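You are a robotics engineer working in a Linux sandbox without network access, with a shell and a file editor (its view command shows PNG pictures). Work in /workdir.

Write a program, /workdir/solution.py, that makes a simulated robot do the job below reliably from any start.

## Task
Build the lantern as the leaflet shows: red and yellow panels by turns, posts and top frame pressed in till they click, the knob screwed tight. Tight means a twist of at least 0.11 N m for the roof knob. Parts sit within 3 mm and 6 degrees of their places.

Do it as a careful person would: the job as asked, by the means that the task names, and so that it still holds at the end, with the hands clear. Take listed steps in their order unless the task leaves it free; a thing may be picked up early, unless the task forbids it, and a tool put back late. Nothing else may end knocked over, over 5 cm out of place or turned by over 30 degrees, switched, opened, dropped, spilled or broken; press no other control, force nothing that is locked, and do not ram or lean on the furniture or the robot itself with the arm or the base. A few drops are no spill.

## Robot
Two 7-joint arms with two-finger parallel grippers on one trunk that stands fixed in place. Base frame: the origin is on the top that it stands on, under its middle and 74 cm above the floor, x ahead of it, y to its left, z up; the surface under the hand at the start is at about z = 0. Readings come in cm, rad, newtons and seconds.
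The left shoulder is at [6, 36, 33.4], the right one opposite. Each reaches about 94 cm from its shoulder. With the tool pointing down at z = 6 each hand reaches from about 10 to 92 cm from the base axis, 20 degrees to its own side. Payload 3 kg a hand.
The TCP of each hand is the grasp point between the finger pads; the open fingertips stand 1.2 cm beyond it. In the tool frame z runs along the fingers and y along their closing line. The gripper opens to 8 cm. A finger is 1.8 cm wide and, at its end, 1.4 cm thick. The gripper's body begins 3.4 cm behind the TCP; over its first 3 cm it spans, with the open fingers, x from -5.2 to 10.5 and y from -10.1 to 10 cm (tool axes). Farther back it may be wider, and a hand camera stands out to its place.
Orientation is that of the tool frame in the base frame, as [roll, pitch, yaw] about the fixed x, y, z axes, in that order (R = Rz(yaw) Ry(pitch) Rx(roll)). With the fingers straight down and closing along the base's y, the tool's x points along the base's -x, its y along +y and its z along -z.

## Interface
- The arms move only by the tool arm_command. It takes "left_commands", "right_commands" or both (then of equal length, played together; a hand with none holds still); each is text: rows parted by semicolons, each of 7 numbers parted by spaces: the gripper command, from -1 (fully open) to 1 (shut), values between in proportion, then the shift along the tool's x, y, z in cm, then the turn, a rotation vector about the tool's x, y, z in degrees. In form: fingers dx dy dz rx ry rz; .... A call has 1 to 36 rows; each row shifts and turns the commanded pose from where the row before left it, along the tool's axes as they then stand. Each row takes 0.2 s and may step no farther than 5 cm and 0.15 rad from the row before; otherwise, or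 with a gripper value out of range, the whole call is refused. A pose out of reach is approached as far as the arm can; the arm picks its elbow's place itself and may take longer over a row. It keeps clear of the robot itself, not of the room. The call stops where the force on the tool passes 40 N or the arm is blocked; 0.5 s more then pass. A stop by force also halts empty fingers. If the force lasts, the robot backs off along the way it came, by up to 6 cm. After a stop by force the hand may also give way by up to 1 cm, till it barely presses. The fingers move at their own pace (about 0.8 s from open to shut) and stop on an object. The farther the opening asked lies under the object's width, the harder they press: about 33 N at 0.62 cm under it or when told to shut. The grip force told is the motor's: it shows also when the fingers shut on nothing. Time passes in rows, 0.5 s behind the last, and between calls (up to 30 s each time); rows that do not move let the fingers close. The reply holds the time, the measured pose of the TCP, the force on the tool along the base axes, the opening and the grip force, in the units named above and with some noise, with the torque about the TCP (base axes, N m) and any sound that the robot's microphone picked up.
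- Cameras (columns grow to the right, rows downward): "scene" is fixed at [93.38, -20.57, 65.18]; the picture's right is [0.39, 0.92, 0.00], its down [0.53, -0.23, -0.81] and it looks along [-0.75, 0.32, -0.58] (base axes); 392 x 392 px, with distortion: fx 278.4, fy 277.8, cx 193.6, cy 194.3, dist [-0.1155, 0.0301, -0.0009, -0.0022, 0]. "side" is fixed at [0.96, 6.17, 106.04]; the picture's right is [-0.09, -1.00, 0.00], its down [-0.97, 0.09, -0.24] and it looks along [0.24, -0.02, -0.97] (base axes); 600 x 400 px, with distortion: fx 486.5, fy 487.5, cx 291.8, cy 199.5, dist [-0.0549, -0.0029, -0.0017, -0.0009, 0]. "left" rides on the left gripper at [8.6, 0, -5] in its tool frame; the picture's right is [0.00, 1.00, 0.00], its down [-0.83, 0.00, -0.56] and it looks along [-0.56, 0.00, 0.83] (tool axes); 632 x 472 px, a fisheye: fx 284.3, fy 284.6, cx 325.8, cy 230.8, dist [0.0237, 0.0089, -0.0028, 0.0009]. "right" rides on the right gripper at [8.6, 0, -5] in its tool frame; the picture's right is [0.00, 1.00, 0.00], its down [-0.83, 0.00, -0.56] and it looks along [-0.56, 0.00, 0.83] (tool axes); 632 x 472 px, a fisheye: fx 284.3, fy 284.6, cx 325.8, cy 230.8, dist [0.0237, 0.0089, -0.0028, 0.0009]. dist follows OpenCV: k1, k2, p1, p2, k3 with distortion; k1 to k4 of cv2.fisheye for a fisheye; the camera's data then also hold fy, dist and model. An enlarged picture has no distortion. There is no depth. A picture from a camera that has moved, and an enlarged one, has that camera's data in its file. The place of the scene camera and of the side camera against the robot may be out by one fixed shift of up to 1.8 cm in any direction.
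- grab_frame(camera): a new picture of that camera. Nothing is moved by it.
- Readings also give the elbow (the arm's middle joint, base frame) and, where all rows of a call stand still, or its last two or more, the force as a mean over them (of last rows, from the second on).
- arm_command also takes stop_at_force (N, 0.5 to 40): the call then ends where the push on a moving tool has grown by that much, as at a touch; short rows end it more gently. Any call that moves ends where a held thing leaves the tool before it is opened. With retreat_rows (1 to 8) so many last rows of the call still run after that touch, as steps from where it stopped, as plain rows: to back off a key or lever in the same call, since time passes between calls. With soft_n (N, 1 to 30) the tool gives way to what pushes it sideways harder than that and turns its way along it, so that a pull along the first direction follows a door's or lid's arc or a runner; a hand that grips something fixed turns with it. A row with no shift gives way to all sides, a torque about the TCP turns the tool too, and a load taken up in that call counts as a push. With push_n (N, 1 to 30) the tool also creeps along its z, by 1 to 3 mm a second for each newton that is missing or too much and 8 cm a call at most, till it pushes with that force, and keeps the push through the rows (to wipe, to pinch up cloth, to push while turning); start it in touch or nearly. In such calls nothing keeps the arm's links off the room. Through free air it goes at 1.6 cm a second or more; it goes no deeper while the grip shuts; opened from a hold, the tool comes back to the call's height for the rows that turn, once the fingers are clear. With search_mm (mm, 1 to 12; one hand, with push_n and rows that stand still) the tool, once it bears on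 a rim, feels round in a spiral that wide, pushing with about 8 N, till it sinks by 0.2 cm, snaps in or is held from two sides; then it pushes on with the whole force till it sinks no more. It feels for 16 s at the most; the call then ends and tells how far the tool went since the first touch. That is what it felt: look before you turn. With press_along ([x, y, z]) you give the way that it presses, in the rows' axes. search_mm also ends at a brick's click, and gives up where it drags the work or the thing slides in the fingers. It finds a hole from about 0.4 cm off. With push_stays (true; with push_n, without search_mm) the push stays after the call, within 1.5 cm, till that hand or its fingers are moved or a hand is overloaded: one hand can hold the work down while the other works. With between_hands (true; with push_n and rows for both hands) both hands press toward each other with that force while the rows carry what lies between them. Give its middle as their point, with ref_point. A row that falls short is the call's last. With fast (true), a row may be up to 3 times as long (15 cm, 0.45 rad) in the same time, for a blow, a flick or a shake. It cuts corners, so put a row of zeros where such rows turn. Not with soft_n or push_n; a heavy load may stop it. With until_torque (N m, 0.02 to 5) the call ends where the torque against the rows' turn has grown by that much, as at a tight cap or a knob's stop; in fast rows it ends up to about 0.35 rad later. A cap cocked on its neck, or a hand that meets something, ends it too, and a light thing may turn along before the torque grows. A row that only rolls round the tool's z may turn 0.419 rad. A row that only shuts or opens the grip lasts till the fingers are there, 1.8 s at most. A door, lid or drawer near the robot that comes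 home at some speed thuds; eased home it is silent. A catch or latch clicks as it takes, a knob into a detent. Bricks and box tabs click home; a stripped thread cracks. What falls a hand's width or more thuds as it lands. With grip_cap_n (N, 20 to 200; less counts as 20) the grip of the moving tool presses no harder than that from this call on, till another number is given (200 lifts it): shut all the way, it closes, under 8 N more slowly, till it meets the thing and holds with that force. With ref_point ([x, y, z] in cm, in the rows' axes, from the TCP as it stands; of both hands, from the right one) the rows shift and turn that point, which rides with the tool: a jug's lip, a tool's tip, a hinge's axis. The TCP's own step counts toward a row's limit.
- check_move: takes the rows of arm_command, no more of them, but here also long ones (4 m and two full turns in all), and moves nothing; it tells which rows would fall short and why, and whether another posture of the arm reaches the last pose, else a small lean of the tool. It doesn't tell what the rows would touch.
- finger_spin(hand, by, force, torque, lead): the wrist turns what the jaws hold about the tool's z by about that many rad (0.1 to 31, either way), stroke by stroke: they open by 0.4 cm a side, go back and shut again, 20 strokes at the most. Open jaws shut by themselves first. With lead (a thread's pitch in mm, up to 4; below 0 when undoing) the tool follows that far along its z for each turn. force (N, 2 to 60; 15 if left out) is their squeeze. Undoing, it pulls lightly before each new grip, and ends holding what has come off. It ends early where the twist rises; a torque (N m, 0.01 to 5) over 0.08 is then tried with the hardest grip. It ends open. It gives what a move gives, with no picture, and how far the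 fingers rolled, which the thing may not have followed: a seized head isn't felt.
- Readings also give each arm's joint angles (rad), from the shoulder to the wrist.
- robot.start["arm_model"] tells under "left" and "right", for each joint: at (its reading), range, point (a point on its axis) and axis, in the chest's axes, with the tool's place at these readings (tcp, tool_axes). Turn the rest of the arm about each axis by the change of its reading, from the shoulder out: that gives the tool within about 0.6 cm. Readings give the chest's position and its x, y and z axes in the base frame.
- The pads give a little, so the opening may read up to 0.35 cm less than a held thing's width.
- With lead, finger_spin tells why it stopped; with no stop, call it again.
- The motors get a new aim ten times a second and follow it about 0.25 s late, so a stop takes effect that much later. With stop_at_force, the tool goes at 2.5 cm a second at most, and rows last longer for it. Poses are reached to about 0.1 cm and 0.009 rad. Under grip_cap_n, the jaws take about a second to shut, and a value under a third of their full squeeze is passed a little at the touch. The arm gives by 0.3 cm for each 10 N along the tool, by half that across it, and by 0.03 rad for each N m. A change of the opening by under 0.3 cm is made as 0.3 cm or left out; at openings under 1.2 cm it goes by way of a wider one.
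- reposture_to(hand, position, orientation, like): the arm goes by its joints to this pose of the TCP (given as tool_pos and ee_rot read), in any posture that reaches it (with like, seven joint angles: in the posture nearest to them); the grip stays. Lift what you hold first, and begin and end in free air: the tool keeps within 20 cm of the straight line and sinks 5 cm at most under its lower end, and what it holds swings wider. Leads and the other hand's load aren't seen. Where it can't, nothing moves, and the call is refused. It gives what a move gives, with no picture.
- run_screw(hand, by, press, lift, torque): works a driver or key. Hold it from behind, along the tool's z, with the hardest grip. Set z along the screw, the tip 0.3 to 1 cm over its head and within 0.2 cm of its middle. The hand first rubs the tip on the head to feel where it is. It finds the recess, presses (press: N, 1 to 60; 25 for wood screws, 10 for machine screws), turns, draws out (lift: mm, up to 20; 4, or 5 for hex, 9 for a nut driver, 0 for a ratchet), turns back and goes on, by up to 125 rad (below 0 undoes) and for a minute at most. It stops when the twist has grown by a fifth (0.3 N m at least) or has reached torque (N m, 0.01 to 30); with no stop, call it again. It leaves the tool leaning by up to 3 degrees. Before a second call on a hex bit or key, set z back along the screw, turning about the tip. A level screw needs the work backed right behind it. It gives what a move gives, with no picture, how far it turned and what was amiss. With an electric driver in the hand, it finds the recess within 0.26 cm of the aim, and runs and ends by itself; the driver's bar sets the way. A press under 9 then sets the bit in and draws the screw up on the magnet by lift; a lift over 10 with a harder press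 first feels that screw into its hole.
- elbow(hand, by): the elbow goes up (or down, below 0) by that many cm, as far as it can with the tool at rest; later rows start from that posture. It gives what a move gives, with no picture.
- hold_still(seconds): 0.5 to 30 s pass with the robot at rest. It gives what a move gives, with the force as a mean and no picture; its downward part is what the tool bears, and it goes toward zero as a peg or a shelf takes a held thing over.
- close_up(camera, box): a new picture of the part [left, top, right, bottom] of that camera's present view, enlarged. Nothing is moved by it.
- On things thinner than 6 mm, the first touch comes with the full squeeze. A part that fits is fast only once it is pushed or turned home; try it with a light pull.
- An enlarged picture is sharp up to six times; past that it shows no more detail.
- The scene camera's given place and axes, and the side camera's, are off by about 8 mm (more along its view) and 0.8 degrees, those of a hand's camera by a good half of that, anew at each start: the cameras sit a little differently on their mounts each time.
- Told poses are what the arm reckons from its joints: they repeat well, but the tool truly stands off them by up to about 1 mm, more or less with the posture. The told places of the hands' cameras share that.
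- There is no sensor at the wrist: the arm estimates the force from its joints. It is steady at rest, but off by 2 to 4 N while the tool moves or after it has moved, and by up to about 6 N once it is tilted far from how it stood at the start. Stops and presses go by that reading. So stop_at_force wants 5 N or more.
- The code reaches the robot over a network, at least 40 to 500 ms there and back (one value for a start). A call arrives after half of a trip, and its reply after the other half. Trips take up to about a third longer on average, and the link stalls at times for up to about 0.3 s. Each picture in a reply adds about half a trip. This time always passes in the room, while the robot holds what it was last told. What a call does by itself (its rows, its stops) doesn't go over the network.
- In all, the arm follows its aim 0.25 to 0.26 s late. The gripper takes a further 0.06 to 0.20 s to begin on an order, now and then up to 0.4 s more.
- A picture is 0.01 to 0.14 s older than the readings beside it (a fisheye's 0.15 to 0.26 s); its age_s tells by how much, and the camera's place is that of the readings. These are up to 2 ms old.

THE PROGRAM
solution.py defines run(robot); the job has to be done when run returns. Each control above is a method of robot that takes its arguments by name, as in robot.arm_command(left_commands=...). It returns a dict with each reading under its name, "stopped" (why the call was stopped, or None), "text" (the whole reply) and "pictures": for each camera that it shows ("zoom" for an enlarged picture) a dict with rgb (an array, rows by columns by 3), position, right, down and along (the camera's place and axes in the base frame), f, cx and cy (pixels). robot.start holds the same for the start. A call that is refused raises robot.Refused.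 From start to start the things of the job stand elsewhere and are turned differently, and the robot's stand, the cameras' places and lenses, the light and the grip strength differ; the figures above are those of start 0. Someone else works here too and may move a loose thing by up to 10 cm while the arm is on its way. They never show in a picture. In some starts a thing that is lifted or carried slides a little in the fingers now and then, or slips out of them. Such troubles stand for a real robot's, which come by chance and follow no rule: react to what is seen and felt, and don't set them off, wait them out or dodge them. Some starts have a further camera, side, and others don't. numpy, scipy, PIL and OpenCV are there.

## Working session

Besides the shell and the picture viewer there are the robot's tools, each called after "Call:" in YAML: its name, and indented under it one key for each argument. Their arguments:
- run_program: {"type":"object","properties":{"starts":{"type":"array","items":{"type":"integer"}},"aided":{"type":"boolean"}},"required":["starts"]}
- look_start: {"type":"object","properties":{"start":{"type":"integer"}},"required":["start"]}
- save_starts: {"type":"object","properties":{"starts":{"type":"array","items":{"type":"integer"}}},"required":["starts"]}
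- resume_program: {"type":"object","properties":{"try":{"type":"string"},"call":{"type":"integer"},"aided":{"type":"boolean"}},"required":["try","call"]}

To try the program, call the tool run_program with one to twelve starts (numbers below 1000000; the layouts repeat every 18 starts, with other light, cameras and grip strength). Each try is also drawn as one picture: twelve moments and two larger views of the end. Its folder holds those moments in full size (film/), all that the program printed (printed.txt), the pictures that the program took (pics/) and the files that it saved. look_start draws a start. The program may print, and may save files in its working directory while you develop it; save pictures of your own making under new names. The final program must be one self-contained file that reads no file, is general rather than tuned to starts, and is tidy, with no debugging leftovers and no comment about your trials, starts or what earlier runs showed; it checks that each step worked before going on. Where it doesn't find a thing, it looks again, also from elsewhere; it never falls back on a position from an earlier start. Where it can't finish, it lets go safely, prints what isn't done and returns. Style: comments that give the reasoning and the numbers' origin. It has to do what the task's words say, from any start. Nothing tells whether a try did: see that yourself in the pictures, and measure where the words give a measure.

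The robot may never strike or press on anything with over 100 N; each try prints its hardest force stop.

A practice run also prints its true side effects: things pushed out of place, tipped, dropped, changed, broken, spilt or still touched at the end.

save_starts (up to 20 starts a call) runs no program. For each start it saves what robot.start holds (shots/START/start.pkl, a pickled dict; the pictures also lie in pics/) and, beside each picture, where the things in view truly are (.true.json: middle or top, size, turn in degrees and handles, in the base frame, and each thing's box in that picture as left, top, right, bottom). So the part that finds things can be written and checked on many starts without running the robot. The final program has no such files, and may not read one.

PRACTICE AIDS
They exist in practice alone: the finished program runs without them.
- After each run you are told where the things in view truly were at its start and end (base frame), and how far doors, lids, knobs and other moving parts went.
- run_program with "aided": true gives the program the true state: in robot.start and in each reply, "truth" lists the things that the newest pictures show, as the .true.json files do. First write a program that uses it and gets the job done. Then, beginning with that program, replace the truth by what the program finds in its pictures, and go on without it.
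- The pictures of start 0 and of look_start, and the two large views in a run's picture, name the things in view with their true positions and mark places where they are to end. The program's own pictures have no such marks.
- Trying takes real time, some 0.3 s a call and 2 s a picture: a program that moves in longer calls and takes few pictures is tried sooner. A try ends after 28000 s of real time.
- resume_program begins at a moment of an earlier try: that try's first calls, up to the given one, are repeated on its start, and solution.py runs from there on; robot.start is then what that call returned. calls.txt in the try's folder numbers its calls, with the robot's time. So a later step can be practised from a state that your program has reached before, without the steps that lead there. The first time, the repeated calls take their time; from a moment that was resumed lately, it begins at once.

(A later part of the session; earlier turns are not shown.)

```bash
cd /workdir; sed -n 245,761p src/7_job.py
```

```text
        except Setback:
            views = []
        self.planner.use(holder)
        return views

    def sight_lantern(self, arm, held, load):
        """Measures the lantern afresh, since it stands loose and each push may shift it."""
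        lantern = self.table.lantern
        spheres = lantern.spheres
        view = self.zoom(arm, spheres[spheres[:, 2] > lantern.kind.shown[0][1][2, 3]])
        sigma = spread(0.2, 0.08, 0.2, 1.5) if lantern.known else spread(0.5, 0.08, 0.2, 8)
        pose, fit = self.measure(lantern.kind, lantern.pose, [view], sigma, held, load)
        lantern.known = fit.share > CONFIRMED and fit.count > 25
        if not lantern.known:
            pose, score = self.table.find(lantern.kind, [self.glance(arm, load)], around(lantern.middle),
                                          without=[lantern, held])
            note("lantern?", describe(pose), score)  #DEV
            if score < SEEN:
                return
        lantern.found_at(pose)

    def sight_slot(self, arm, held, stand, load):
        """A slot leaves 0.05 cm to each side, less than an arm is off from one posture to another.
        So it is measured from where the arm is now, unless its neighbours hide it."""
        view = self.zoom(arm, moved_balls(stand, SLOT.spheres))
        pose, fit = self.measure(SLOT, stand, [view], spread(0.15, 0.02, 0.1, 0.7), held, load)
        return pose if fit.share > 0.65 and fit.count > 15 else stand

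    def sight_seated(self, arm, thing):
        """Whether a part that has been let go in its seat is there."""
        kind, sunk = thing.kind, thing.kind.fitting.depth * (thing.pose[2, 3] < BASE.top)
        sigma = np.r_[0.1, 0.05, 0.1, np.radians([3, 0.3, 0.5])] if kind.period else spread(0.12, 0.25, 1, 1)
        pose, fit = self.measure(Upper(kind, sunk), thing.pose, [self.zoom(arm, thing.spheres)], sigma, thing)
        return fit.share > CONFIRMED and length(pose[:3, 3] - thing.pose[:3, 3]) < 0.6

    def sight_flank(self, arm):
        """Measures the finished lantern from the side, and returns the picture. The round roof
        hasn't told how the lantern is turned, so all turns are tried if the last known doesn't fit."""
        lantern, fits = self.table.lantern, []
        arm.rest()
        view = self.zoom(arm, np.vstack([moved_balls(pose, POST.spheres) for kind, pose in lantern.pieces if kind is POST]), 1.5)
        before = lantern.pose
        for yaw in sorted(range(-24, 31, 6), key=abs):
            lantern.pose = before @ turn("z", yaw)
            fits.append(self.measure(Flank(lantern.kind.parts), lantern.pose, [view], spread(0.3, 0.08, 0.2, 3), None))
            if fits[-1][1].share > 0.55:
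                break
        pose, fit = max(fits, key=lambda entry: entry[1].share)
        lantern.known = fit.share > CONFIRMED
        lantern.pose = pose if lantern.known else before
        if not lantern.known:
            raise Setback("the lantern can't be made out")
        return view

    def sight_leans(self):
        """How far each panel leans inward, by the number of its slot. A picture that is taken for
        one panel may show the next one well enough too."""
        lantern, leans, views = self.table.lantern, {}, []
        for wanted in (k for k in list(range(6)) * 3 if k not in leans):
            views.append(self.sight_flank(self.planner.go_and_see_lean(SLOTS[wanted], views)))
            for k, panel in enumerate(lantern.pose @ np.array(SLOTS)):
                if k not in leans and 30 < angle_between(-panel[:3, 1], (views[-1].eye - panel[:3, 3]) * [1, 1, 0]) < 62:
                    lean = lean_shown(views[-1], panel, self.planner.around(SLOTS[k]) * [1, 1, 1, 0.85])
                    if lean is not None:
                        leans[k] = lean
        return leans


# ------------------------------------------------------------------------------------------------
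# Handling
# ------------------------------------------------------------------------------------------------

# The knob sinks 0.61 cm on a thread of 1 mm pitch. It is twisted to twice the 0.11 N m asked for,
# as the wrist's torque is known only to about 0.1 N m.
THREAD_DEPTH, THREAD_TURN, TWIST = 0.61, 2200, 0.22
STROKE = 224        # degrees; the wrist can roll that far, and it fills one call
PUSH, GIVE = 20, 4  # N; so pressed down, the lantern rocks only from 9 N across the knob


class Builder:
    def __init__(self, robot):
        self.link, self.table = Link(robot), Table()
        self.arms = [Arm(self.link, "left"), Arm(self.link, "right")]
        self.planner = Planner(self.arms, self.table)
        self.eyes = Eyes(self.arms, self.table, self.planner)
        self.held = None        # the way of the part that is in a hand

    def pick(self, thing, way):
        """Takes the thing up. Its pose stays that of the place it came from."""
        arm, kind = way.arm, thing.kind
        arm.fingers = -1.0
        before = thing.pose
        self.planner.go(arm, self.planner.lookout(thing, way))
        arm.rest()
        if not self.eyes.sight_loose(arm, thing):
            raise Setback(f"the {kind.name} isn't where it was")
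        tool = thing.pose @ inverse(before) @ way.tool
        if self.table.racked(thing):
            self.table.remember_stand(thing)
        approach, outs = [backed(tool, LOOK_DISTANCE), tool], self.planner.ways_out(arm, tool, CRUISE, (thing, way))
        if not any(arm.reaches(approach + out) for out in outs) and not self.planner.delivers(thing, way, approach):
            raise Setback(f"in this posture the arm couldn't lift the {kind.name} out")
        arm.fingers = 1 - way.opening / 4
        arm.follow([backed(tool, LOOK_DISTANCE), backed(tool, 4.5)], stop_at_force=12)
        arm.settle(backed(tool, 4.5), 0.08)
        arm.follow([tool], stop_at_force=12)
        if length(arm.pose[:3, 3] - tool[:3, 3]) > 0.35:
            raise Setback(f"the hand met something on its way to the {kind.name}")
        arm.settle(tool, 0.08)
        if isinstance(kind, Panel) and abs(thing.pose[2, 1]) > 0.9:
            arm.follow([raised(tool, -0.5)], stop_at_force=6)       # lying flat, it needs all the hold there is
        off = (inverse(arm.pose) @ tool)[:3, 3] * [1, 0, 1]
        arm.set_width(0)
        note("gripped", kind.name, arm.width, off)  #DEV
        if not max(0.12, way.width - 0.45) < arm.width < way.width + 0.5:
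            arm.set_width(way.opening)
            thing.fell_at(thing.middle)
            raise Setback(f"the {kind.name} wasn't caught")
        thing.pose = tool @ way.hold
        self.held = way._replace(hold=shift(*off) @ way.hold)

    def check_hold(self, thing):
        """Raises a setback if the part has slipped out. It is then sought under the hand."""
        way, kind = self.held, thing.kind
        if way.arm.width < 0.5 * way.width:
            self.held, way.arm.fingers = None, -1.0
            thing.fell_at(Thing(kind, way.arm.pose @ way.hold).middle)
            if way.seat is not None and length((thing.middle - way.goal[:3, 3])[:2]) < (4 if kind.small else 9):
                thing.perch = way.goal
            raise Setback(f"the {kind.name} slipped out")

    def carry(self, thing, goal):
        arm = self.held.arm
        try:
            step = step_between(arm.pose, goal)
            short = [raised(arm.pose, step[2]), goal]
            if length(step[:2]) < 5 and length(step[3:]) < 0.15 and arm.reaches(short):
                arm.follow(short)
            else:
                self.planner.travel(arm, goal, (thing, self.held))
            arm.rest()
        finally:
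            self.check_hold(thing)

    def aim(self, thing, doubtful=False):
        """Hovers by the goal, and measures both the part in the fingers and the lantern."""
        arm, kind, lantern = self.held.arm, thing.kind, self.table.lantern
        for attempt in range(3):
            way = self.held
            hover = raised(way.goal, kind.fitting.hover) @ inverse(way.hold)
            if way.seat is not None and kind in (FRAME, ROOF):
                # These hide the lantern under them, so it is sighted past their side.
                hover = self.planner.aside(arm, raised(hover, 2), (15 + 2 * attempt) * hover[:3, 1], thing)
            elif way.seat is not None:
                # A panel's dark foot shows against the table, but not against the slot and the posts.
                outward = 4 * (way.width < 0.5) * unit((way.goal - lantern.pose)[:3, 3] * [1, 1, 0])
                hover = self.planner.overlooking(arm, shift(*outward) @ hover, RED.fitting.hover - kind.fitting.hover)
            self.carry(thing, hover)
            self.held = way = way._replace(hold=self.eyes.sight_hold(arm, thing, way.hold, doubtful))
            self.check_hold(thing)
            load = moved_balls(arm.pose @ way.hold, kind.spheres)
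            if way.seat is None:
                if isinstance(kind, Panel) and self.table.is_stand(kind, way.goal):
                    self.held = way._replace(goal=self.eyes.sight_slot(arm, thing, way.goal, load))
                return
            self.eyes.sight_lantern(arm, thing, load)
            self.held = way._replace(goal=lantern.pose @ way.seat)
            if lantern.known:
                return
        raise Setback("the lantern can't be made out")

    def lower(self, thing, offsets):
        """Lowers the part by feel and presses it home; returns whether it got there. Each time
        that it meets the rim instead, it is lifted and tried at the next offset."""
        way, fitting, clicks = self.held, thing.kind.fitting, self.link.clicks
        arm, aimed = way.arm, way.goal @ inverse(way.hold)
        depth = fitting.depth if way.seat is not None else 1.6 * self.table.is_stand(thing.kind, way.goal)

        def above():
            self.check_hold(thing)
            return arm.pose[2, 3] - aimed[2, 3]

        def home():
            if way.seat is None:
                return above() < 0.6
            return self.link.clicks > clicks if fitting.clicks else abs(above()) < min(0.3, 0.6 * fitting.depth)

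        if length(arm.pose[:2, 3] - aimed[:2, 3]) > 1.5:
            arm.follow([raised(aimed, above())])
        if fitting.hover > depth + 3:
            arm.settle(raised(aimed, fitting.hover - 0.5), 0.05)
        for offset in offsets:
            tool = shift(*way.goal[:3, :3] @ offset) @ aimed
            if not arm.follow([raised(tool, depth + 0.4)], stop_at_force=8):
                arm.settle(raised(tool, depth + 0.4))
                arm.follow([raised(tool, -0.8)], stop_at_force=8)
            note(" touch", above(), offset[:2], step_between(tool, arm.pose)[:2], arm.reading("contact_force"))  #DEV
            if not home() and -0.3 < above() < depth - 0.12:
                # It has found the chamfer, so a firm push can only bring it home.
                arm.follow([raised(arm.pose, -above() - 1.5)], stop_at_force=fitting.force)
                arm.rest()
                note(" pressed", above(), step_between(tool, arm.pose)[:2], arm.reading("contact_force"), self.link.clicks)  #DEV
            if home() or not 0.1 < above() < depth + 0.6:
                break
            arm.follow([raised(arm.pose, depth + 1.0 - above())])
        return home()

    def put(self, thing, seats):
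        """Brings the held part to its goal and lets go. The offsets that it tries are steps of about
        the play that the parts have; a panel has the least of it across its faces."""
        kind = thing.kind
        for misses, along in enumerate((0, 0, 0.15, -0.15)):
            self.aim(thing, doubtful=misses % 2 == 1)
            if not self.planner.still_fits(thing, self.held):
                self.held = self.planner.choose_again(thing, self.held, seats) or self.held
                self.aim(thing)
            if isinstance(kind, Panel):
                offsets = lattice([along], [0, 0.13, -0.13, 0.26, -0.26], [0])
            else:
                offsets = [np.zeros(3), *circle(0.13 + 0.05 * misses, 0, 4, 45 * misses)]
            # A first miss on the lantern, which is measured afresh, more likely comes from a slide.
            if self.lower(thing, offsets if misses or self.held.seat is None else offsets[:1]):
                break
        else:
            raise Setback(f"the {kind.name} doesn't go in")
        way = self.held
        if way.seat is not None and isinstance(kind, Panel):
            way = self.snug(way)
        if way.seat is not None and kind is KNOB:
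            way = self.screw(thing, way)
        thing.pose = way.goal
        self.let_go(way)
        if way.seat is None:
            thing.known = self.table.racked(thing)
            thing.set_down += 1
        else:
            if not kind.fitting.clicks and kind is not KNOB:
                self.verify(thing, way)
            self.table.things.remove(thing)
            self.table.lantern.kind = Lantern((*self.table.lantern.kind.parts, (kind, way.seat)))

    def snug(self, way):
        """Draws a panel's foot against the inner wall of its slot, across 0.1 cm of play and as much
        give in the arm. If it is jogged later, it then tips outward, from where it can be pushed back."""
        arm, step = way.arm, shift(*0.1 * unit((self.table.lantern.pose - way.goal)[:3, 3] * [1, 1, 0]))
        tool = step @ step @ arm.pose
        arm.follow([raised(arm.pose, 0.5), raised(tool, 0.5)], stop_at_force=12)
        note(" snug", step_between(tool, arm.pose), step[:2, 3], arm.reading("contact_force"))  #DEV
        arm.follow([raised(tool, -0.8)], stop_at_force=8)
        note(" snug down", step_between(tool, arm.pose), arm.reading("contact_force"))  #DEV
        return way._replace(goal=step @ way.goal)

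    def let_go(self, way):
        arm, self.held = way.arm, None
        if way.width < 0.5:
            # A panel tips over against its slot's wall from 1.6 degrees on. Jaws that open by only
            # 0.16 cm a side keep it under that till it has come to rest.
            arm.set_width(0.62)
            self.link.call("hold_still", seconds=1)
            arm.follow([raised(arm.pose, height) for height in np.arange(0.5, 3.1, 0.5)])
        else:
            arm.set_width(min(OPEN, way.width + 2 * FINGER_ROOM))
            arm.follow([raised(arm.pose, 3)], stop_at_force=12)
        arm.fingers = -1.0 if way.width > 2 else arm.fingers
        arm.follow([raised(arm.pose, LOOK_DISTANCE - 3)])

    def verify(self, thing, way):
        """Looks whether a part that doesn't click sits in its place; a panel shows only from the side."""
        arm, look = way.arm, way.arm.pose
        arm.fingers = -1.0
        for missed in range(3):
            if missed or isinstance(thing.kind, Panel):
                arm.follow([self.planner.aside(arm, look, (5 + 2 * missed) * look[:3, 1], thing)])
            arm.rest()
            if self.eyes.sight_seated(arm, thing):
                return
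        # It was felt to go home, so it counts as out only if it shows somewhere else.
        thing.known = False
        if self.eyes.locate(thing) and length(thing.middle - Thing(thing.kind, way.goal).middle) > 1.5:
            raise Setback(f"the {thing.kind.name} hasn't stayed in its place")

    def regrip(self, thing, way, sunk):
        """Lets go of the knob, rolls back, and takes it again right on its axis."""
        arm = way.arm
        arm.set_width(way.width + 0.8)
        arm.follow([raised(arm.pose, 1.5)])      # half of that only takes the push off
        arm.roll(arm.roll_room() - STROKE)
        thing.pose = shift(*thing.pose[:2, 3], way.goal[2, 3] - sunk)
        pose, fit = self.eyes.measure(KNOB, thing.pose, [self.eyes.zoom(arm, thing.spheres)],
                                      spread(0.15, 0.03, 0.05, 0.05), thing)
        if fit.share > 0.6:
            thing.pose = pose
        # The jaws creep down as they push; from this height their tips stay clear of the roof.
        tool = shift(*thing.pose[:3, 3] + 1.8 * UP) @ downward(heading(-arm.pose[:3, 0]))
        arm.follow([tool])
        arm.settle(tool, 0.05)
        arm.set_width(0)
        note(" regrip", describe(arm.pose), arm.width, describe(pose), fit.share)  #DEV
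        if abs(arm.width - way.width) > 0.3:
            raise Unfinished("the knob isn't between the fingers")

    def screw(self, thing, way):
        """Turns the knob down its thread, stroke by stroke; returns the way with its new seat.

        The lantern weighs only 4 N. It would turn along from 0.15 N m on, and rocking it by half a
        degree tips the panels in their slots. So the hand presses it down and gives way sideways.
        The torque reading is noisy and now and then ends a stroke for nothing, so the knob counts
        as home only when three more strokes meet the same twist at once, or six if that is early."""
        arm, turned, firm = way.arm, 0.0, 0
        arm.roll(0, pause=5, push_n=10, soft_n=GIVE, press_along=[float(v) for v in -arm.pose[2, :3]])
        note(" pushed", describe(arm.pose), describe(arm.pose @ way.hold), describe(way.goal), arm.reading("contact_force"))  #DEV
        thing.pose = way.goal
        for stroke in range(45):
            if not stroke or arm.roll_room() < 30:
                self.regrip(thing, way, THREAD_DEPTH * min(1.0, turned / THREAD_TURN))
            # The hand overshoots a stop and springs back with a jolt, so it comes to the seat slowly.
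            left = THREAD_TURN - 120 - turned
            degrees, pace = (min(left, STROKE), 7) if left > 10 else (64, 2)
            gained, stopped = arm.roll(min(degrees, arm.roll_room()), pace, 3, push_n=PUSH, soft_n=GIVE, until_torque=TWIST)
            note(" stroke", gained, turned, stopped, describe(arm.pose), arm.reading("wrist_torque"), arm.reading("contact_force"), arm.width)  #DEV
            turned += gained
            firm = firm + 1 if stopped and gained < 12 else int(stopped)
            if firm > (3 if turned > THREAD_TURN - 80 else 6):
                break
        else:
            raise Unfinished("the knob doesn't get tight")
        # A last pull, which needs no sensing: squeezing with 22 N, the jaws slip at about 0.29 N m.
        arm.roll(15, 2, 3, push_n=15, soft_n=GIVE, grip_cap_n=22)
        note(" pulled", describe(arm.pose), arm.reading("wrist_torque"), arm.reading("contact_force"), arm.width)  #DEV
        seat = raised(way.seat, -THREAD_DEPTH)
        return way._replace(seat=seat, goal=self.table.lantern.pose @ seat)

    def put_back(self, thing):
        """Frees the hand by the way that is surest to be open: back to where the part came from."""
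        self.held = self.held._replace(goal=thing.pose, seat=None)
        try:
            self.put(thing, [])
        except Setback:
            if self.held:
                thing.pose = self.set_down()

    def set_down(self):
        """Lets go of the held part where it first touches, straight below; returns its pose there."""
        way = self.held
        way.arm.follow([raised(way.arm.pose, -way.arm.pose[2, 3])], stop_at_force=6)
        pose = way.arm.pose @ way.hold
        self.let_go(way)
        return pose

    def move(self, thing, seats):
        """Moves the thing into one of the seats, or else to a place that allows a better grip.
        Returns False if there is no way to take it."""
        way = None
        try:
            for stray in (self.table.lantern, thing):
                if not stray.known and not self.eyes.locate(stray):
                    raise Unfinished(f"the {stray.kind.name} can't be found")
            way = self.planner.choose(thing, seats)
            if way is None:
                thing.known = False
                return False
            self.pick(thing, way)
            self.put(thing, seats)
        except Setback as setback:
            print(f"Trying again: {setback}.")
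            note("SETBACK", setback)  #DEV
            if self.held:
                self.put_back(thing)
            if way:
                thing.failed.append((way.arm, way.tool))
            thing.known = False
        return True

    def drag(self, thing):
        """Draws a fallen part toward the open, with the shut fingertips on it. Returns False if
        there is no way to do that."""
        plan = thing.pose[2, 2] < 0.97 and self.planner.choose_drag(thing)
        if not plan:
            return False
        arm, tool, step = plan
        arm.fingers = -1.0
        self.planner.go(arm, backed(tool, LOOK_DISTANCE))
        arm.set_width(0)
        if not arm.follow([raised(tool, 2)], stop_at_force=6):
            arm.follow([raised(tool, -1.5)], stop_at_force=5)
        note(" drag touch", describe(arm.pose), step_between(tool, arm.pose)[:3], arm.reading("contact_force"))  #DEV
        start = arm.pose
        arm.follow([shift(*step) @ start], push_n=5, press_along=[float(v) for v in -start[2, :3]], stop_at_force=12)
        note(" dragged", describe(arm.pose), step_between(start, arm.pose)[:3], arm.reading("contact_force"))  #DEV
        thing.pose = shift(*(arm.pose - start)[:2, 3] / 2) @ thing.pose       # it may not have followed all the way
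        arm.follow([raised(arm.pose, 2), backed(raised(arm.pose, 2), LOOK_DISTANCE - 2)])
        arm.fingers, thing.known = -1.0, False
        return True

    def make_room(self, thing):
        """For a part that no grip can move: drags it out or, every third time, clears away what is in its way."""
        occupant = self.planner.at_rack_end(thing)
        if occupant and self.move(occupant, []):
            return
        if thing.stuck % 3 and self.drag(thing):
            return
        for _ in range(2):      # what is in its way may be hemmed in too
            thing = self.planner.in_the_way(thing)
            note("in the way", thing and thing.kind.name, thing and describe(thing.pose))  #DEV
            if thing is None or self.move(thing, []) or self.drag(thing):
                return

    def next_part(self, kind):
        """A fallen part comes first. If no grip can move it, it waits for the others, which may be
        what hems it in, unless it lies by the lantern. Taking the farthest of those in a rack
        first frees its far places for those that need a new grip."""
        def urgency(thing):
            waits = thing.stuck == 1 and length((thing.middle - self.table.lantern.middle)[:2]) > 13
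            return not waits, not self.table.racked(thing) or thing.set_down > 0, thing.pose[0, 3]

        return max(self.table.of(kind), key=urgency)

    def install(self, kind, seats):
        """Puts one more part of this kind into one of the seats."""
        free = [seat for seat in seats if not self.table.lantern.kind.has(kind, seat)]
        for _ in range(20):
            thing = self.next_part(kind)
            note("=====", kind.name, describe(thing.pose), self.link.readings["clock"], "call", self.link.count); checkpoint(self); _LAST["on"] = kind in (FRAME, ROOF, KNOB)  #DEV
            if not self.move(thing, free):
                thing.stuck += 1
                try:
                    if self.next_part(kind) is thing:
                        self.make_room(thing)
                except Setback as setback:
                    print(f"Trying again: {setback}.")
            if thing not in self.table.things:
                return
        raise Unfinished(f"the {kind.name} couldn't be put in")

    def nudge(self, slot, leans_in, before):
        """Sets a leaning panel upright with a fingertip, a little more firmly for each try before.

        It stays up only if it is pushed a degree or two past upright, which levers its foot off the
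        slot's wall. One that leans inward can't be pulled. But if it is bent in a little farther
        and let go suddenly, it springs over to the outside, and the next round takes it from there."""
        # A fingertip reaches about 0.07 cm, or 0.7 degrees, farther than the hand's boxes have it.
        arm, tool = self.planner.go_to_nudge(slot, 7.5 + 0.4 * before if leans_in else 0.2 + 0.5 * before)
        inward = (self.table.lantern.pose @ slot)[:3, 1]
        near, clear = (tool @ shift(0, 0, -gap / (tool[:3, 2] @ inward)) for gap in (1.2, 0.5))
        arm.follow([near], stop_at_force=10)
        arm.follow(np.linspace(near, tool, 6), stop_at_force=10)
        for _ in range(2):
            if (tool - arm.pose)[:3, 3] @ inward > 0.04:
                arm.follow([tool], stop_at_force=10)
        note("  pushed", 0 + leans_in, before, (arm.pose - tool)[:3, 3] @ inward, step_between(tool, arm.pose), arm.reading("contact_force"))  #DEV
        if leans_in:
            arm.snatch(RUN_UP - 2)
        else:
            arm.follow(np.linspace(arm.pose, clear, 12)[1:])       # slowly, or it would swing back out
        arm.follow([tool @ shift(0, 0, -RUN_UP)])

    def straighten(self):
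        """The panels stand loose in their slots, and the work on the knob jogs them. One that has
        tipped leans by 5 degrees, with its middle 0.43 cm out of place. Returns how many are left so."""
        nudges, left = [], 6
        for rounds_left in reversed(range(7)):
            try:
                if not self.table.lantern.known and not self.eyes.locate(self.table.lantern):
                    break
                leans = self.eyes.sight_leans()
            except Setback as setback:
                print(f"Looking again: {setback}.")
                continue
            leaning = [(k, lean > 0) for k, lean in leans.items() if not -2.4 < lean < 2.8]
            note("LEANING", {k: float(v) for k, v in leans.items()})  #DEV
            left, done = len(leaning) + 6 - len(leans), len(nudges)
            for k, leans_in in leaning * (rounds_left > 0):
                try:
                    self.nudge(SLOTS[k], leans_in, nudges.count((k, leans_in)))
                    nudges.append((k, leans_in))
                except Setback as setback:
                    print(f"Trying again: {setback}.")
            if len(nudges) == done:
                break
        return left

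    def survey(self):
        for _ in range(4):
            try:
                return self.eyes.survey()
            except Setback as setback:
                print(f"Looking again: {setback}.")
                note("SETBACK", setback)  #DEV
        raise Unfinished("the parts can't be made out")

    def missing(self):
        """The names of the parts that aren't in yet."""
        built = self.table.lantern.kind if self.table.lantern else Lantern()
        return [kind.name for kind, seats in STEPS for seat in seats if not built.has(kind, seat)]

    def finish(self):
        """Sets down whatever is still held, and takes both hands away."""
        if self.held:
            self.set_down()
        try:
            self.planner.use(None)
        except Setback as setback:
            print(f"The hands stay where they are: {setback}.")


def run(robot):
    builder = Builder(robot)
    try:
        builder.survey()
        for kind, seats in STEPS:
            for _ in seats:
                builder.install(kind, seats)
        left = builder.straighten()
        print(f"The lantern is built, but {left} of its panels may lean." if left else "The lantern is built.")
    except (Unfinished, robot.Refused) as reason:
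        print(f"Stopped: {reason}. Not put in: {', '.join(builder.missing())}.")
    builder.finish()
```

```bash
cd /workdir; ls runs | tail -30; grep -n "def go_to_nudge" -A48 src/6_planner.py; grep -n "def first_reachable" -A25 src/6_planner.py
```

```text
039_start125
040_start117
041_start117
042_start117
043_start117
044_start117
045_start117
046_start117
047_start144
047_start147
047_start150
047_start153
047_start155
047_start161
048_start147
048_start150
048_start153
048_start155
049_start153
050_start153
051_start153
052_start153
053_start153
054_start153
055_start162
055_start164
055_start168
055_start171
055_start172
055_start179
322:    def go_to_nudge(self, slot, lean):
323-        """Brings a hand before a panel. Returns its arm, and the tool pose in which one of the open
324-        fingers has pushed the panel to this inward lean. There is little room between roof, leaflet
325-        and mast, so many poses are tried."""
326-        face = self.table.lantern.pose @ slot @ turn("x", -lean) @ shift(0, -0.15)
327-        inward, obstacles = face[:3, 1], np.vstack([self.obstacles(self.table.lantern), self.around(slot)])
328-        # Swing, pitch and roll of the hand, and where on the panel it pushes. Lower down it would shove the lantern.
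329-        draws = RANDOM.uniform([-55, 38, -35, -0.8, 5.0], [55, 70, 35, 0.8, 7.0], (4000, 5))
330-        tools = np.array([downward(heading(-inward) + swing, pitch) @ turn("z", roll + 180 * (k % 4 == 0))
331-                          for k, (swing, pitch, roll, _, _) in enumerate(draws)])
332-        corners = apply(tools, lattice([-0.9, 0.9], [-OPEN / 2 - 1.4, OPEN / 2 + 1.4], [1.2]))
333-        leading = corners[np.arange(len(tools)), np.argmax(corners @ inward, 1)]
334-        tools[:, :3, 3] = apply(face, np.c_[draws[:, 3], np.zeros(len(draws)), draws[:, 4]]) - leading
335-        tools = tools[hand_gaps(tools, OPEN, obstacles) > 0.15]
336-        options = []
337-        for arm in self.arms:
338-            costs = np.max([self.costs(arm, tools @ shift(0, 0, -back), OPEN, obstacles) for back in (0, RUN_UP)], axis=0)
339-            options += [(cost + (arm not in self.busy), arm, tool) for cost, tool in zip(costs, tools)]
340-        return self.first_reachable(options, RUN_UP)
341-
342-    # ---- grips and goals
343-
344-    def picks(self, thing, *without):
345-        """Ways to take the thing, with their costs; they have no goal yet."""
346-        kind, obstacles = thing.kind, self.obstacles(thing, *without)
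347-        if isinstance(kind, Panel) and abs(thing.pose[2, 1]) > 0.9:
348-            # A flat panel is only 0.3 cm thick, so the fingertips may touch what it lies on.
349-            obstacles[obstacles[:, 2] + obstacles[:, 3] < thing.middle[2] + 0.4, 3] -= 0.45
350-        pose, fallen = thing.pose if kind.period else squared(thing.pose), thing.pose[2, 2] < 0.9
351-        # A light part that lies free turns into line as the jaws close, so they may come askew.
352-        slews = (0, -15, 15, -30, 30) if kind in (KNOB, POST) and abs(pose[2, 2]) < 0.3 else (0,)
353-        # What lies on another thing may leave the fingertips only 0.3 cm to go past its middle.
354-        depths = (np.inf, 0.3) if fallen and kind.small else (np.inf,)
355-        found = []
356-        for grip, slew, depth in itertools.product(kind.grips + (kind.spare_grips if fallen else []), slews, depths):
357-            opening = min(OPEN, max(1.4, grip.width + 2 * FINGER_ROOM + 0.06 * abs(slew)))
358-            turned = shift(*thing.middle) @ turn("z", slew) @ shift(*-thing.middle) @ pose
359-            spun = np.array([turned @ turn("z", spin) @ grip.frame for spin in grip.spins])
360-            tilts = np.array([downward(0, tilt) for tilt in range(-180, 180, 10 if in_the_open(pose) else 5)])
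361-            tools = (spun @ tilts[:, None]).reshape(-1, 4, 4)
362-            # A low part is taken as deep as the top under it lets the fingertips go; a flat one
363-            # with the fingertips on that top.
364-            floor = self.table.floor(tools[:, :3, 3])
365-            floor += 0.15 * (tools[:, 2, 3] > floor + 0.4)
366-            if tools[0, 2, 3] - depth < floor[0] + 0.2 and np.isfinite(depth):
367-                continue
368-            lift = np.maximum(0, np.maximum(floor, tools[:, 2, 3] - depth) - lowest(tools, opening))
369-            tools[:, 2, 3] += lift
370-            slant = np.abs(tools[:, 2, 1])
249:    def first_reachable(self, options, run_up=0.0):
250-        """Goes to the cheapest of (cost, arm, tool pose) that the robot can reach, or to so far
251-        before it. Poses like a refused one are passed over. Returns the arm and the pose."""
252-        refused = []
253-        for cost, arm, tool in sorted(options, key=lambda option: option[0]):
254-            if not np.isfinite(cost) or len(refused) == 16:
255-                break
256-            if all(other is not arm or unlikeness(tool, pose) > 0.3 for other, pose in refused):
257-                self.use(arm)
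258-                before = tool @ shift(0, 0, -run_up)
259-                if any(arm.reaches([*path, tool, before]) for path in self.routes(arm, arm.pose, before)):
260-                    note("FIRST", round(cost, 1), len(refused), arm.name, describe(tool))  #DEV
261-                    self.go(arm, before)
262-                    return arm, tool
263-                note(" first?", round(cost, 1), arm.name, describe(tool), arm.link.readings["text"][:170])  #DEV
264-                refused.append((arm, tool))
265-        raise Setback("no hand gets there")
266-
267-    def go_and_see(self, thing, earlier=(), holder=None):
268-        """Brings a hand camera to where it sees the thing freely, from another side than the earlier
269-        views, and returns its arm. If one arm holds the thing, the other looks from its own side."""
270-        sight = unit(np.array([-0.35, 0.0, 1.0]))       # in the tool frame; it passes the fingers
271-        near = (24 if holder else 16) + np.ptp(thing.spheres[:, :3], axis=0).max()
272-        tools = np.array([downward(yaw, pitch) for yaw in range(0, 360, 30) for pitch in (-15, 0, 20, 45, 65)] * 2)
273-        distances = np.repeat([near, near + 10], len(tools) // 2)
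274-        eyes = thing.middle - distances[:, None] * (tools[:, :3, :3] @ sight)
```

```bash
cd /workdir; diff src_bak11/7_job.py src/7_job.py
```

```text
274c274
<         """The pose of a part that has been let go in its seat, or None if it isn't there."""
---
>         """Whether a part that has been let go in its seat is there."""
278c278
<         return pose if fit.share > CONFIRMED and length(pose[:3, 3] - thing.pose[:3, 3]) < 0.6 else None
---
>         return fit.share > CONFIRMED and length(pose[:3, 3] - thing.pose[:3, 3]) < 0.6
281,282c281,283
<         """Measures the finished lantern from the side, and returns the picture."""
<         lantern = self.table.lantern
---
>         """Measures the finished lantern from the side, and returns the picture. The round roof
>         hasn't told how the lantern is turned, so all turns are tried if the last known doesn't fit."""
>         lantern, fits = self.table.lantern, []
284,287c285,295
<         view = self.zoom(arm, np.vstack([moved_balls(pose, kind.spheres) for kind, pose in lantern.pieces if kind is POST]), 1.5)
<         pose, fit = self.measure(Flank(lantern.kind.parts), lantern.pose, [view], spread(0.3, 0.08, 0.2, 3), None)
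<         if fit.share < CONFIRMED:
<             lantern.known = False
---
>         view = self.zoom(arm, np.vstack([moved_balls(pose, POST.spheres) for kind, pose in lantern.pieces if kind is POST]), 1.5)
>         before = lantern.pose
>         for yaw in sorted(range(-24, 31, 6), key=abs):
>             lantern.pose = before @ turn("z", yaw)
>             fits.append(self.measure(Flank(lantern.kind.parts), lantern.pose, [view], spread(0.3, 0.08, 0.2, 3), None))
>             if fits[-1][1].share > 0.55:
>                 break
>         pose, fit = max(fits, key=lambda entry: entry[1].share)
>         lantern.known = fit.share > CONFIRMED
>         lantern.pose = pose if lantern.known else before
>         if not lantern.known:
289d296
<         lantern.pose = pose
448c455
<         arm, kind = self.held.arm, thing.kind
---
>         kind = thing.kind
463,464c470,473
<         way, tool = self.held, arm.pose
<         if kind is KNOB and way.seat is not None:
---
>         way = self.held
>         if way.seat is not None and isinstance(kind, Panel):
>             way = self.snug(way)
>         if way.seat is not None and kind is KNOB:
473c482
<                 self.verify(thing, way, tool)
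---
>                 self.verify(thing, way)
476a486,496
>     def snug(self, way):
>         """Draws a panel's foot against the inner wall of its slot, across 0.1 cm of play and as much
>         give in the arm. If it is jogged later, it then tips outward, from where it can be pushed back."""
>         arm, step = way.arm, shift(*0.1 * unit((self.table.lantern.pose - way.goal)[:3, 3] * [1, 1, 0]))
>         tool = step @ step @ arm.pose
>         arm.follow([raised(arm.pose, 0.5), raised(tool, 0.5)], stop_at_force=12)
>         note(" snug", step_between(tool, arm.pose), step[:2, 3], arm.reading("contact_force"))  #DEV
>         arm.follow([raised(tool, -0.8)], stop_at_force=8)
>         note(" snug down", step_between(tool, arm.pose), arm.reading("contact_force"))  #DEV
>         return way._replace(goal=step @ way.goal)
> 
491,497c511,516
<     def verify(self, thing, way, tool):
<         """Looks whether a part that doesn't click sits in its place. A panel that leans is taken
<         again with the tool pose it went in with, which sets it upright."""
<         arm, panel, missed = way.arm, way.width < 0.5, 0
<         for _ in range(5):
<             arm.fingers, look = -1.0, raised(tool, LOOK_DISTANCE)
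<             if panel or missed:
---
>     def verify(self, thing, way):
>         """Looks whether a part that doesn't click sits in its place; a panel shows only from the side."""
>         arm, look = way.arm, way.arm.pose
>         arm.fingers = -1.0
>         for missed in range(3):
>             if missed or isinstance(thing.kind, Panel):
500,517c519
<             pose = self.eyes.sight_seated(arm, thing)
<             if pose is None:
<                 missed += 1
<                 if missed == 3:
<                     # It was felt to go home, so it counts as out only if it shows somewhere else.
<                     thing.known = False
<                     if self.eyes.locate(thing) and length(thing.middle - Thing(thing.kind, way.goal).middle) > 1.5:
<                         raise Setback(f"the {thing.kind.name} hasn't stayed in its place")
<                     return
<             elif panel and angle_between(pose[:3, 2], UP) > 2:
<                 note("  LEANS")  #DEV
<                 arm.fingers = 1 - 2.4 / 4       # its top may be 0.7 cm aside
<                 arm.follow([look])
<                 arm.settle(raised(tool, 4))
<                 if not arm.follow([tool], stop_at_force=8):
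<                     arm.set_width(0)
<                 self.let_go(way)
<             else:
---
>             if self.eyes.sight_seated(arm, thing):
518a521,524
>         # It was felt to go home, so it counts as out only if it shows somewhere else.
>         thing.known = False
>         if self.eyes.locate(thing) and length(thing.middle - Thing(thing.kind, way.goal).middle) > 1.5:
>             raise Setback(f"the {thing.kind.name} hasn't stayed in its place")
675,692d680
<         One that leans inward can't be pulled. But if it is bent in a little farther and let go
<         suddenly, it springs over to the outside."""
<         # A fingertip reaches about 0.15 cm, or 1.5 degrees, farther than the hand's boxes have it.
<         lantern, lean = self.table.lantern, 6.5 + 0.6 * before if leans_in else -1.5 + before
<         arm, tool = self.planner.go_to_nudge(slot, lean)
<         deepest = inverse(lantern.pose) @ tool
<         self.eyes.sight_flank(arm)
<         tool, inward = lantern.pose @ deepest, (lantern.pose @ slot)[:3, 1]
< 
<         def push(short):
<             """Goes along the fingers till the fingertip is so far short of its deepest place."""
<             near, end = (tool @ shift(0, 0, -gap / (tool[:3, 2] @ inward)) for gap in (short + 1.2, short))
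<             arm.follow([near], stop_at_force=10)
<             arm.follow(np.linspace(near, end, 6), stop_at_force=10)
<             for _ in range(2):
<                 if (end - arm.pose)[:3, 3] @ inward > 0.04:
<                     arm.follow([end], stop_at_force=10)
<             note("  pushed", lean, short, (arm.pose - end)[:3, 3] @ inward, step_between(end, arm.pose), arm.reading("contact_force"))  #DEV
694c682,694
<         push(0)
---
>         It stays up only if it is pushed a degree or two past upright, which levers its foot off the
>         slot's wall. One that leans inward can't be pulled. But if it is bent in a little farther
>         and let go suddenly, it springs over to the outside, and the next round takes it from there."""
>         # A fingertip reaches about 0.07 cm, or 0.7 degrees, farther than the hand's boxes have it.
>         arm, tool = self.planner.go_to_nudge(slot, 7.5 + 0.4 * before if leans_in else 0.2 + 0.5 * before)
>         inward = (self.table.lantern.pose @ slot)[:3, 1]
>         near, clear = (tool @ shift(0, 0, -gap / (tool[:3, 2] @ inward)) for gap in (1.2, 0.5))
>         arm.follow([near], stop_at_force=10)
>         arm.follow(np.linspace(near, tool, 6), stop_at_force=10)
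>         for _ in range(2):
>             if (tool - arm.pose)[:3, 3] @ inward > 0.04:
>                 arm.follow([tool], stop_at_force=10)
>         note("  pushed", 0 + leans_in, before, (arm.pose - tool)[:3, 3] @ inward, step_between(tool, arm.pose), arm.reading("contact_force"))  #DEV
697c697,698
<             self.link.call("hold_still", seconds=1)
---
>         else:
>             arm.follow(np.linspace(arm.pose, clear, 12)[1:])       # slowly, or it would swing back out
712c713
<             leaning = [(k, lean > 0) for k, lean in leans.items() if not -1.7 < lean < 2.4]
---
>             leaning = [(k, lean > 0) for k, lean in leans.items() if not -2.4 < lean < 2.8]
```

```bash
cd /workdir; ls runs/048_start147 | head; for r in runs/047_* runs/048_*; do echo $r; grep -E "@\*" $r/log.txt | tail -1 | cut -c1-200; grep -c LEANS $r/log.txt; done; for r in runs/055_*; do echo $r;  grep -E "LEANING|pushed [0-9]|no hand" $r/log.txt | cut -c1-140; done
```

```text
calls.txt
cp0071.pkl
cp0122.pkl
cp0168.pkl
cp0195.pkl
cp0213.pkl
cp0267.pkl
cp0295.pkl
cp0328.pkl
cp0392.pkl
runs/047_start144
0
runs/047_start147
0
runs/047_start150
0
runs/047_start153
0
runs/047_start155
2
runs/047_start161
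1
runs/048_start147
2037       @* arm_ 1802.0 [33.43, -0.39, 20.34] F [-0.1, 0.1, -0.6] w 3.37 P[ 0  0 -5 -5  0  0] seen 012345 B[33.4, -0.4] y-91 t0
0
runs/048_start150
1829       @* arm_ 1494.1 [35.74, 0.95, 19.44] F [-1.2, -3.5, 15.5] w 2.48 P[-4 +5 +5 +4  0 +3] seen 012345 B[35.9, 0.9] y-86 t0
0
runs/048_start153
1698       @* arm_ 1521.2 [27.74, 5.92, 20.41] F [-4.7, 7.0, 21.6] w 2.46 P[+5 +5  0 -5 -5 -5] seen 012345 B[27.7, 5.9] y-90 t0
1
runs/048_start155
1671       @* arm_ 1395.4 [36.28, 5.69, 20.05] F [-3.1, 2.8, 1.5] w 2.47 P[ 0  0  0 +3  0  0] seen 012345 B[36.4, 5.6] y-85 t0
2
runs/055_start162
2578 LEANING {0: 4.5, 1: -4.75, 2: 4.5, 3: 4.5, 5: 5.0, 4: 4.75}
2592   pushed 1 0 0.005 [ 0.028 -0.022  0.011  0.003  0.003  0.011] [ 0.6  3.6 -2.9]
2625   pushed 0 0 0.027 [ 0.004 -0.029 -0.004  0.    -0.001 -0.001] [ 0.6  1.3 -4.3]
2647   pushed 1 0 0.007 [ 0.007 -0.022 -0.006  0.003 -0.002  0.002] [-5.2 -1.2 -2. ]
2664   pushed 1 0 -0.032 [-0.018 -0.026  0.001 -0.001 -0.005 -0.001] [-4.3 -6.8 -2. ]
2679   pushed 1 0 -0.027 [ 0.009 -0.026  0.033  0.002  0.    -0.002] [-0.7 -3.3 -0.9]
2728 LEANING {0: -1.25, 1: 0.0, 2: 4.5, 3: -3.25, 5: 5.0, 4: 4.75}
2743   pushed 1 1 0.014 [ 0.015  0.005 -0.009  0.001 -0.005  0.001] [-5.4 -1.6  1.3]
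2757   pushed 0 0 -0.025 [ 0.007 -0.033 -0.046 -0.005 -0.002  0.002] [-3.3 -2.3 -3.7]
2772   pushed 1 1 -0.043 [ 0.096  0.005 -0.029  0.002 -0.001 -0.001] [-2.7 -4.4 -4. ]
2815 LEANING {0: -1.25, 1: 0.0, 2: 4.5, 3: 0.75, 4: -4.75, 5: 4.75}
2828   pushed 1 2 0.004 [ 0.004 -0.055  0.053 -0.008  0.001 -0.007] [-6.3 -3.1 -0.2]
2845   pushed 0 0 -0.021 [-0.043 -0.049  0.041 -0.004 -0.004 -0.001] [-3.  -1.3 -3.9]
2857   pushed 1 0 -0.009 [ 0.008 -0.052  0.041  0.001 -0.003 -0.001] [-0.4 -1.4 -1.9]
2894 LEANING {0: -1.25, 5: -3.5, 1: 0.0, 2: -2.0, 3: 0.75, 4: -0.25}
2905   pushed 0 0 0.029 [-0.029 -0.028  0.003  0.001 -0.001 -0.001] [-3.8 -0.1 -4. ]
2951 LEANING {0: -1.25, 1: 0.0, 2: -2.0, 3: 0.75, 4: -0.25, 5: 1.25}
runs/055_start164
1481 LEANING {0: -4.75, 1: -4.75, 2: 4.75, 3: 4.75, 4: -0.25, 5: -4.75}
1495   pushed 0 0 -0.021 [ 0.068 -0.009  0.003  0.007  0.    -0.006] [0.2 0.3 0.2]
1515   pushed 0 0 -0.018 [ 0.076  0.075  0.025  0.002 -0.003  0.003] [-2.3  0.9  2.7]
1530   pushed 1 0 0.015 [ 0.012  0.036  0.1   -0.004 -0.003  0.001] [-6.6  2.   4.9]
1546   pushed 1 0 -0.028 [-0.035 -0.015  0.067 -0.004 -0.004 -0.007] [-1.8 -4.   0.5]
1557   pushed 0 0 -0.021 [ 0.021 -0.001 -0.006 -0.002  0.001 -0.008] [-0.9  0.3  0.6]
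1600 LEANING {0: -4.5, 1: 0.0, 2: -1.75, 3: 5.0, 4: -0.25, 5: -0.25}
1610   pushed 0 1 -0.003 [-0.028  0.017  0.015 -0.003 -0.003 -0.001] [0.1 0.2 0.2]
1627   pushed 1 1 -0.034 [ 0.004 -0.039 -0.013 -0.     0.002 -0.002] [-0.4 -4.9  1.4]
1668 LEANING {0: 1.0, 1: 0.0, 2: -2.0, 3: 4.75, 4: -0.25, 5: 0.0}
1678   pushed 1 2 -0.023 [ 0.023 -0.036  0.028 -0.002 -0.009 -0.003] [-0.6 -6.1  0. ]
1717 LEANING {0: 1.0, 1: 0.0, 2: -2.0, 3: 0.25, 4: -0.25, 5: 0.0}
runs/055_start168
1479 LEANING {0: 4.5, 1: -4.75, 2: 5.0, 3: -0.25, 4: 4.25, 5: 0.0}
1490   pushed 1 0 -0.025 [-0.012  0.031  0.032  0.001  0.001 -0.   ] [-1.9  3.8  3.3]
1505   pushed 0 0 -0.02 [ 0.014  0.036  0.04   0.003 -0.002  0.004] [-2.9  1.6  0.9]
1519   pushed 1 0 0.016 [ 0.013  0.027  0.016  0.001 -0.003  0.007] [-5.   2.7  4.4]
1532   pushed 1 0 0.026 [ 0.008  0.039 -0.041  0.003 -0.001 -0.004] [ 2.7 -3.3  5. ]
1576 LEANING {0: 0.0, 1: -0.25, 2: -2.5, 3: -0.25, 4: -4.5, 5: 0.0}
1588   pushed 0 0 0.054 [ 0.055 -0.001 -0.009 -0.001 -0.003  0.001] [-4.3  4.8 -0.2]
1602   pushed 0 0 0.002 [ 0.008  0.009  0.02   0.005 -0.002 -0.001] [0.4 1.1 1.3]
1641 LEANING {0: 0.0, 1: -0.25, 2: 2.25, 3: 0.0, 4: 0.5, 5: 0.0}
runs/055_start171
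1606 LEANING {0: 4.75, 1: -4.75, 2: 5.0, 3: 0.0, 4: 5.0, 5: 4.75}
1620   pushed 1 0 0.018 [-0.017 -0.012  0.038  0.    -0.001  0.001] [-3.9  0.8  1.2]
1644   pushed 0 0 0.002 [ 0.015  0.008 -0.022 -0.001  0.005 -0.001] [-3.9 -1.   0.7]
1661   pushed 1 0 0.011 [ 0.01   0.011 -0.032  0.008 -0.    -0.001] [-7.3 -0.1  3. ]
1676   pushed 1 0 -0.046 [ 0.03  -0.035  0.015  0.004 -0.002  0.008] [ 1.  -1.8  0.5]
1688   pushed 1 0 -0.019 [ 0.019  0.004  0.018  0.    -0.002 -0.004] [1.2 0.7 3. ]
1727 LEANING {0: -0.25, 1: -4.75, 2: 4.75, 3: 0.0, 4: 5.0, 5: -3.75}
1780   pushed 0 1 -0.016 [-0.045 -0.012 -0.08  -0.001 -0.002 -0.001] [-4.5 -1.5  1.3]
1804   pushed 1 1 -0.014 [-0.01  -0.045  0.076  0.     0.004  0.003] [-5.8 -1.1 -0.2]
1818   pushed 1 1 0.004 [-0.021 -0.011  0.018  0.    -0.001 -0.004] [ 3.3 -3.3  2.1]
1827   pushed 0 0 0.023 [-0.024  0.017 -0.047  0.002 -0.    -0.001] [-1.7 -1.3  0.6]
1868 LEANING {0: -0.25, 1: -4.75, 2: -4.5, 3: 0.0, 4: -1.75, 5: 1.0}
1891   pushed 0 2 0.056 [ 0.027 -0.049  0.008 -0.001  0.003  0.006] [-3.2 -2.2  0.3]
1957   pushed 0 0 0.023 [ 0.026 -0.027  0.029  0.002  0.001  0.003] [-2.3 -2.3  1.6]
2007 LEANING {0: 0.25, 1: -3.5, 2: -4.75, 3: -0.25, 4: -1.75, 5: 1.25}
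2101   pushed 0 1 -0.035 [-0.033 -0.02   0.094 -0.     0.005 -0.002] [-4.9 -0.2 -1.9]
2148 LEANING {0: -0.25, 1: -3.75, 2: 3.5, 3: 0.0, 4: -1.5, 5: 1.0}
2176   pushed 0 3 -0.011 [-0.099 -0.058 -0.023  0.001  0.    -0.006] [-2.6 -0.2  0.3]
2246 LEANING {0: 0.0, 1: 1.5, 2: 3.5, 3: 0.0, 4: -1.5, 5: 1.0}
2259   pushed 1 2 0.01 [ 0.009  0.02  -0.003  0.    -0.002  0.001] [-8.1 -0.7  2.8]
2306 LEANING {0: -0.25, 1: 1.5, 2: 4.75, 3: 0.0, 4: -1.75, 5: -0.25}
runs/055_start172
1481 LEANING {0: -0.25, 1: -0.25, 2: -5.0, 3: 4.75, 4: -0.5, 5: 2.0}
1493   pushed 0 0 0.016 [ 0.021 -0.048  0.082 -0.001  0.001  0.   ] [-1.3  0.1  0.9]
1510   pushed 1 0 -0.031 [ 0.01  -0.038  0.049  0.     0.002 -0.002] [-1.1 -2.6  0.4]
1557 LEANING {0: 0.0, 1: -0.25, 2: 0.75, 3: -4.75, 4: -0.5, 5: 2.5}
1569   pushed 0 0 0.005 [ 0.018 -0.003  0.04  -0.004 -0.004  0.005] [-0.4  0.1  0.3]
1613 LEANING {0: 0.0, 1: 0.0, 2: 1.0, 3: 1.25, 4: -0.5, 5: 3.0}
1623   pushed 1 0 -0.023 [ 0.023  0.001  0.065 -0.    -0.003  0.006] [ 0.9 -0.8  0.8]
1660 LEANING {0: -0.25, 5: -3.0, 1: 0.0, 2: 1.0, 3: 1.25, 4: -0.5}
1671   pushed 0 0 0.075 [-0.074 -0.007  0.005 -0.004  0.002 -0.002] [ 0.  -1.   1.7]
1714 LEANING {0: 0.0, 1: 0.0, 2: 1.0, 3: 1.25, 4: -0.5, 5: 0.75}
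runs/055_start179
2149 LEANING {0: 0.0, 1: 0.0, 2: 5.0, 3: 4.75, 5: -4.75, 4: 4.75}
2185   pushed 1 0 -0.019 [-0.022  0.016 -0.02  -0.004  0.002 -0.   ] [-3.5 -2.2  4.7]
2216   pushed 1 0 -0.027 [ 0.007 -0.031 -0.025  0.002 -0.004 -0.003] [-1.9 -6.5  1.8]
2227   pushed 0 0 -0.003 [-0.004  0.047  0.047  0.    -0.001  0.007] [ 0.  -1.   2.3]
2241   pushed 1 0 -0.031 [ 0.007 -0.034  0.06   0.001  0.     0.001] [ 1.2 -3.6  2.5]
2283 LEANING {0: 0.0, 1: 0.0, 2: 5.0, 3: 4.75, 4: -1.5, 5: 0.0}
2295   pushed 1 1 0.045 [ 0.037  0.061 -0.007 -0.001 -0.005 -0.003] [-5.2 -1.3  2.7]
2320   pushed 1 1 0.016 [-0.022  0.025  0.017 -0.001  0.005  0.001] [-2.2 -6.8  1.8]
2364 LEANING {0: 0.0, 1: 0.0, 2: 0.0, 3: -4.5, 4: -1.5, 5: 0.0}
2388   pushed 0 0 0.014 [ 0.038 -0.     0.058 -0.002 -0.     0.002] [-1.9 -3.2 -1.7]
2432 LEANING {0: 0.0, 1: -0.25, 2: 0.0, 3: -3.5, 4: -1.5, 5: 0.0}
2468   pushed 0 1 0.004 [-0.011  0.009 -0.084 -0.001  0.003  0.001] [-1.9 -3.1  0.9]
2513 LEANING {0: 0.0, 1: 0.0, 2: 0.0, 3: 1.25, 4: -1.5, 5: 0.0}
```

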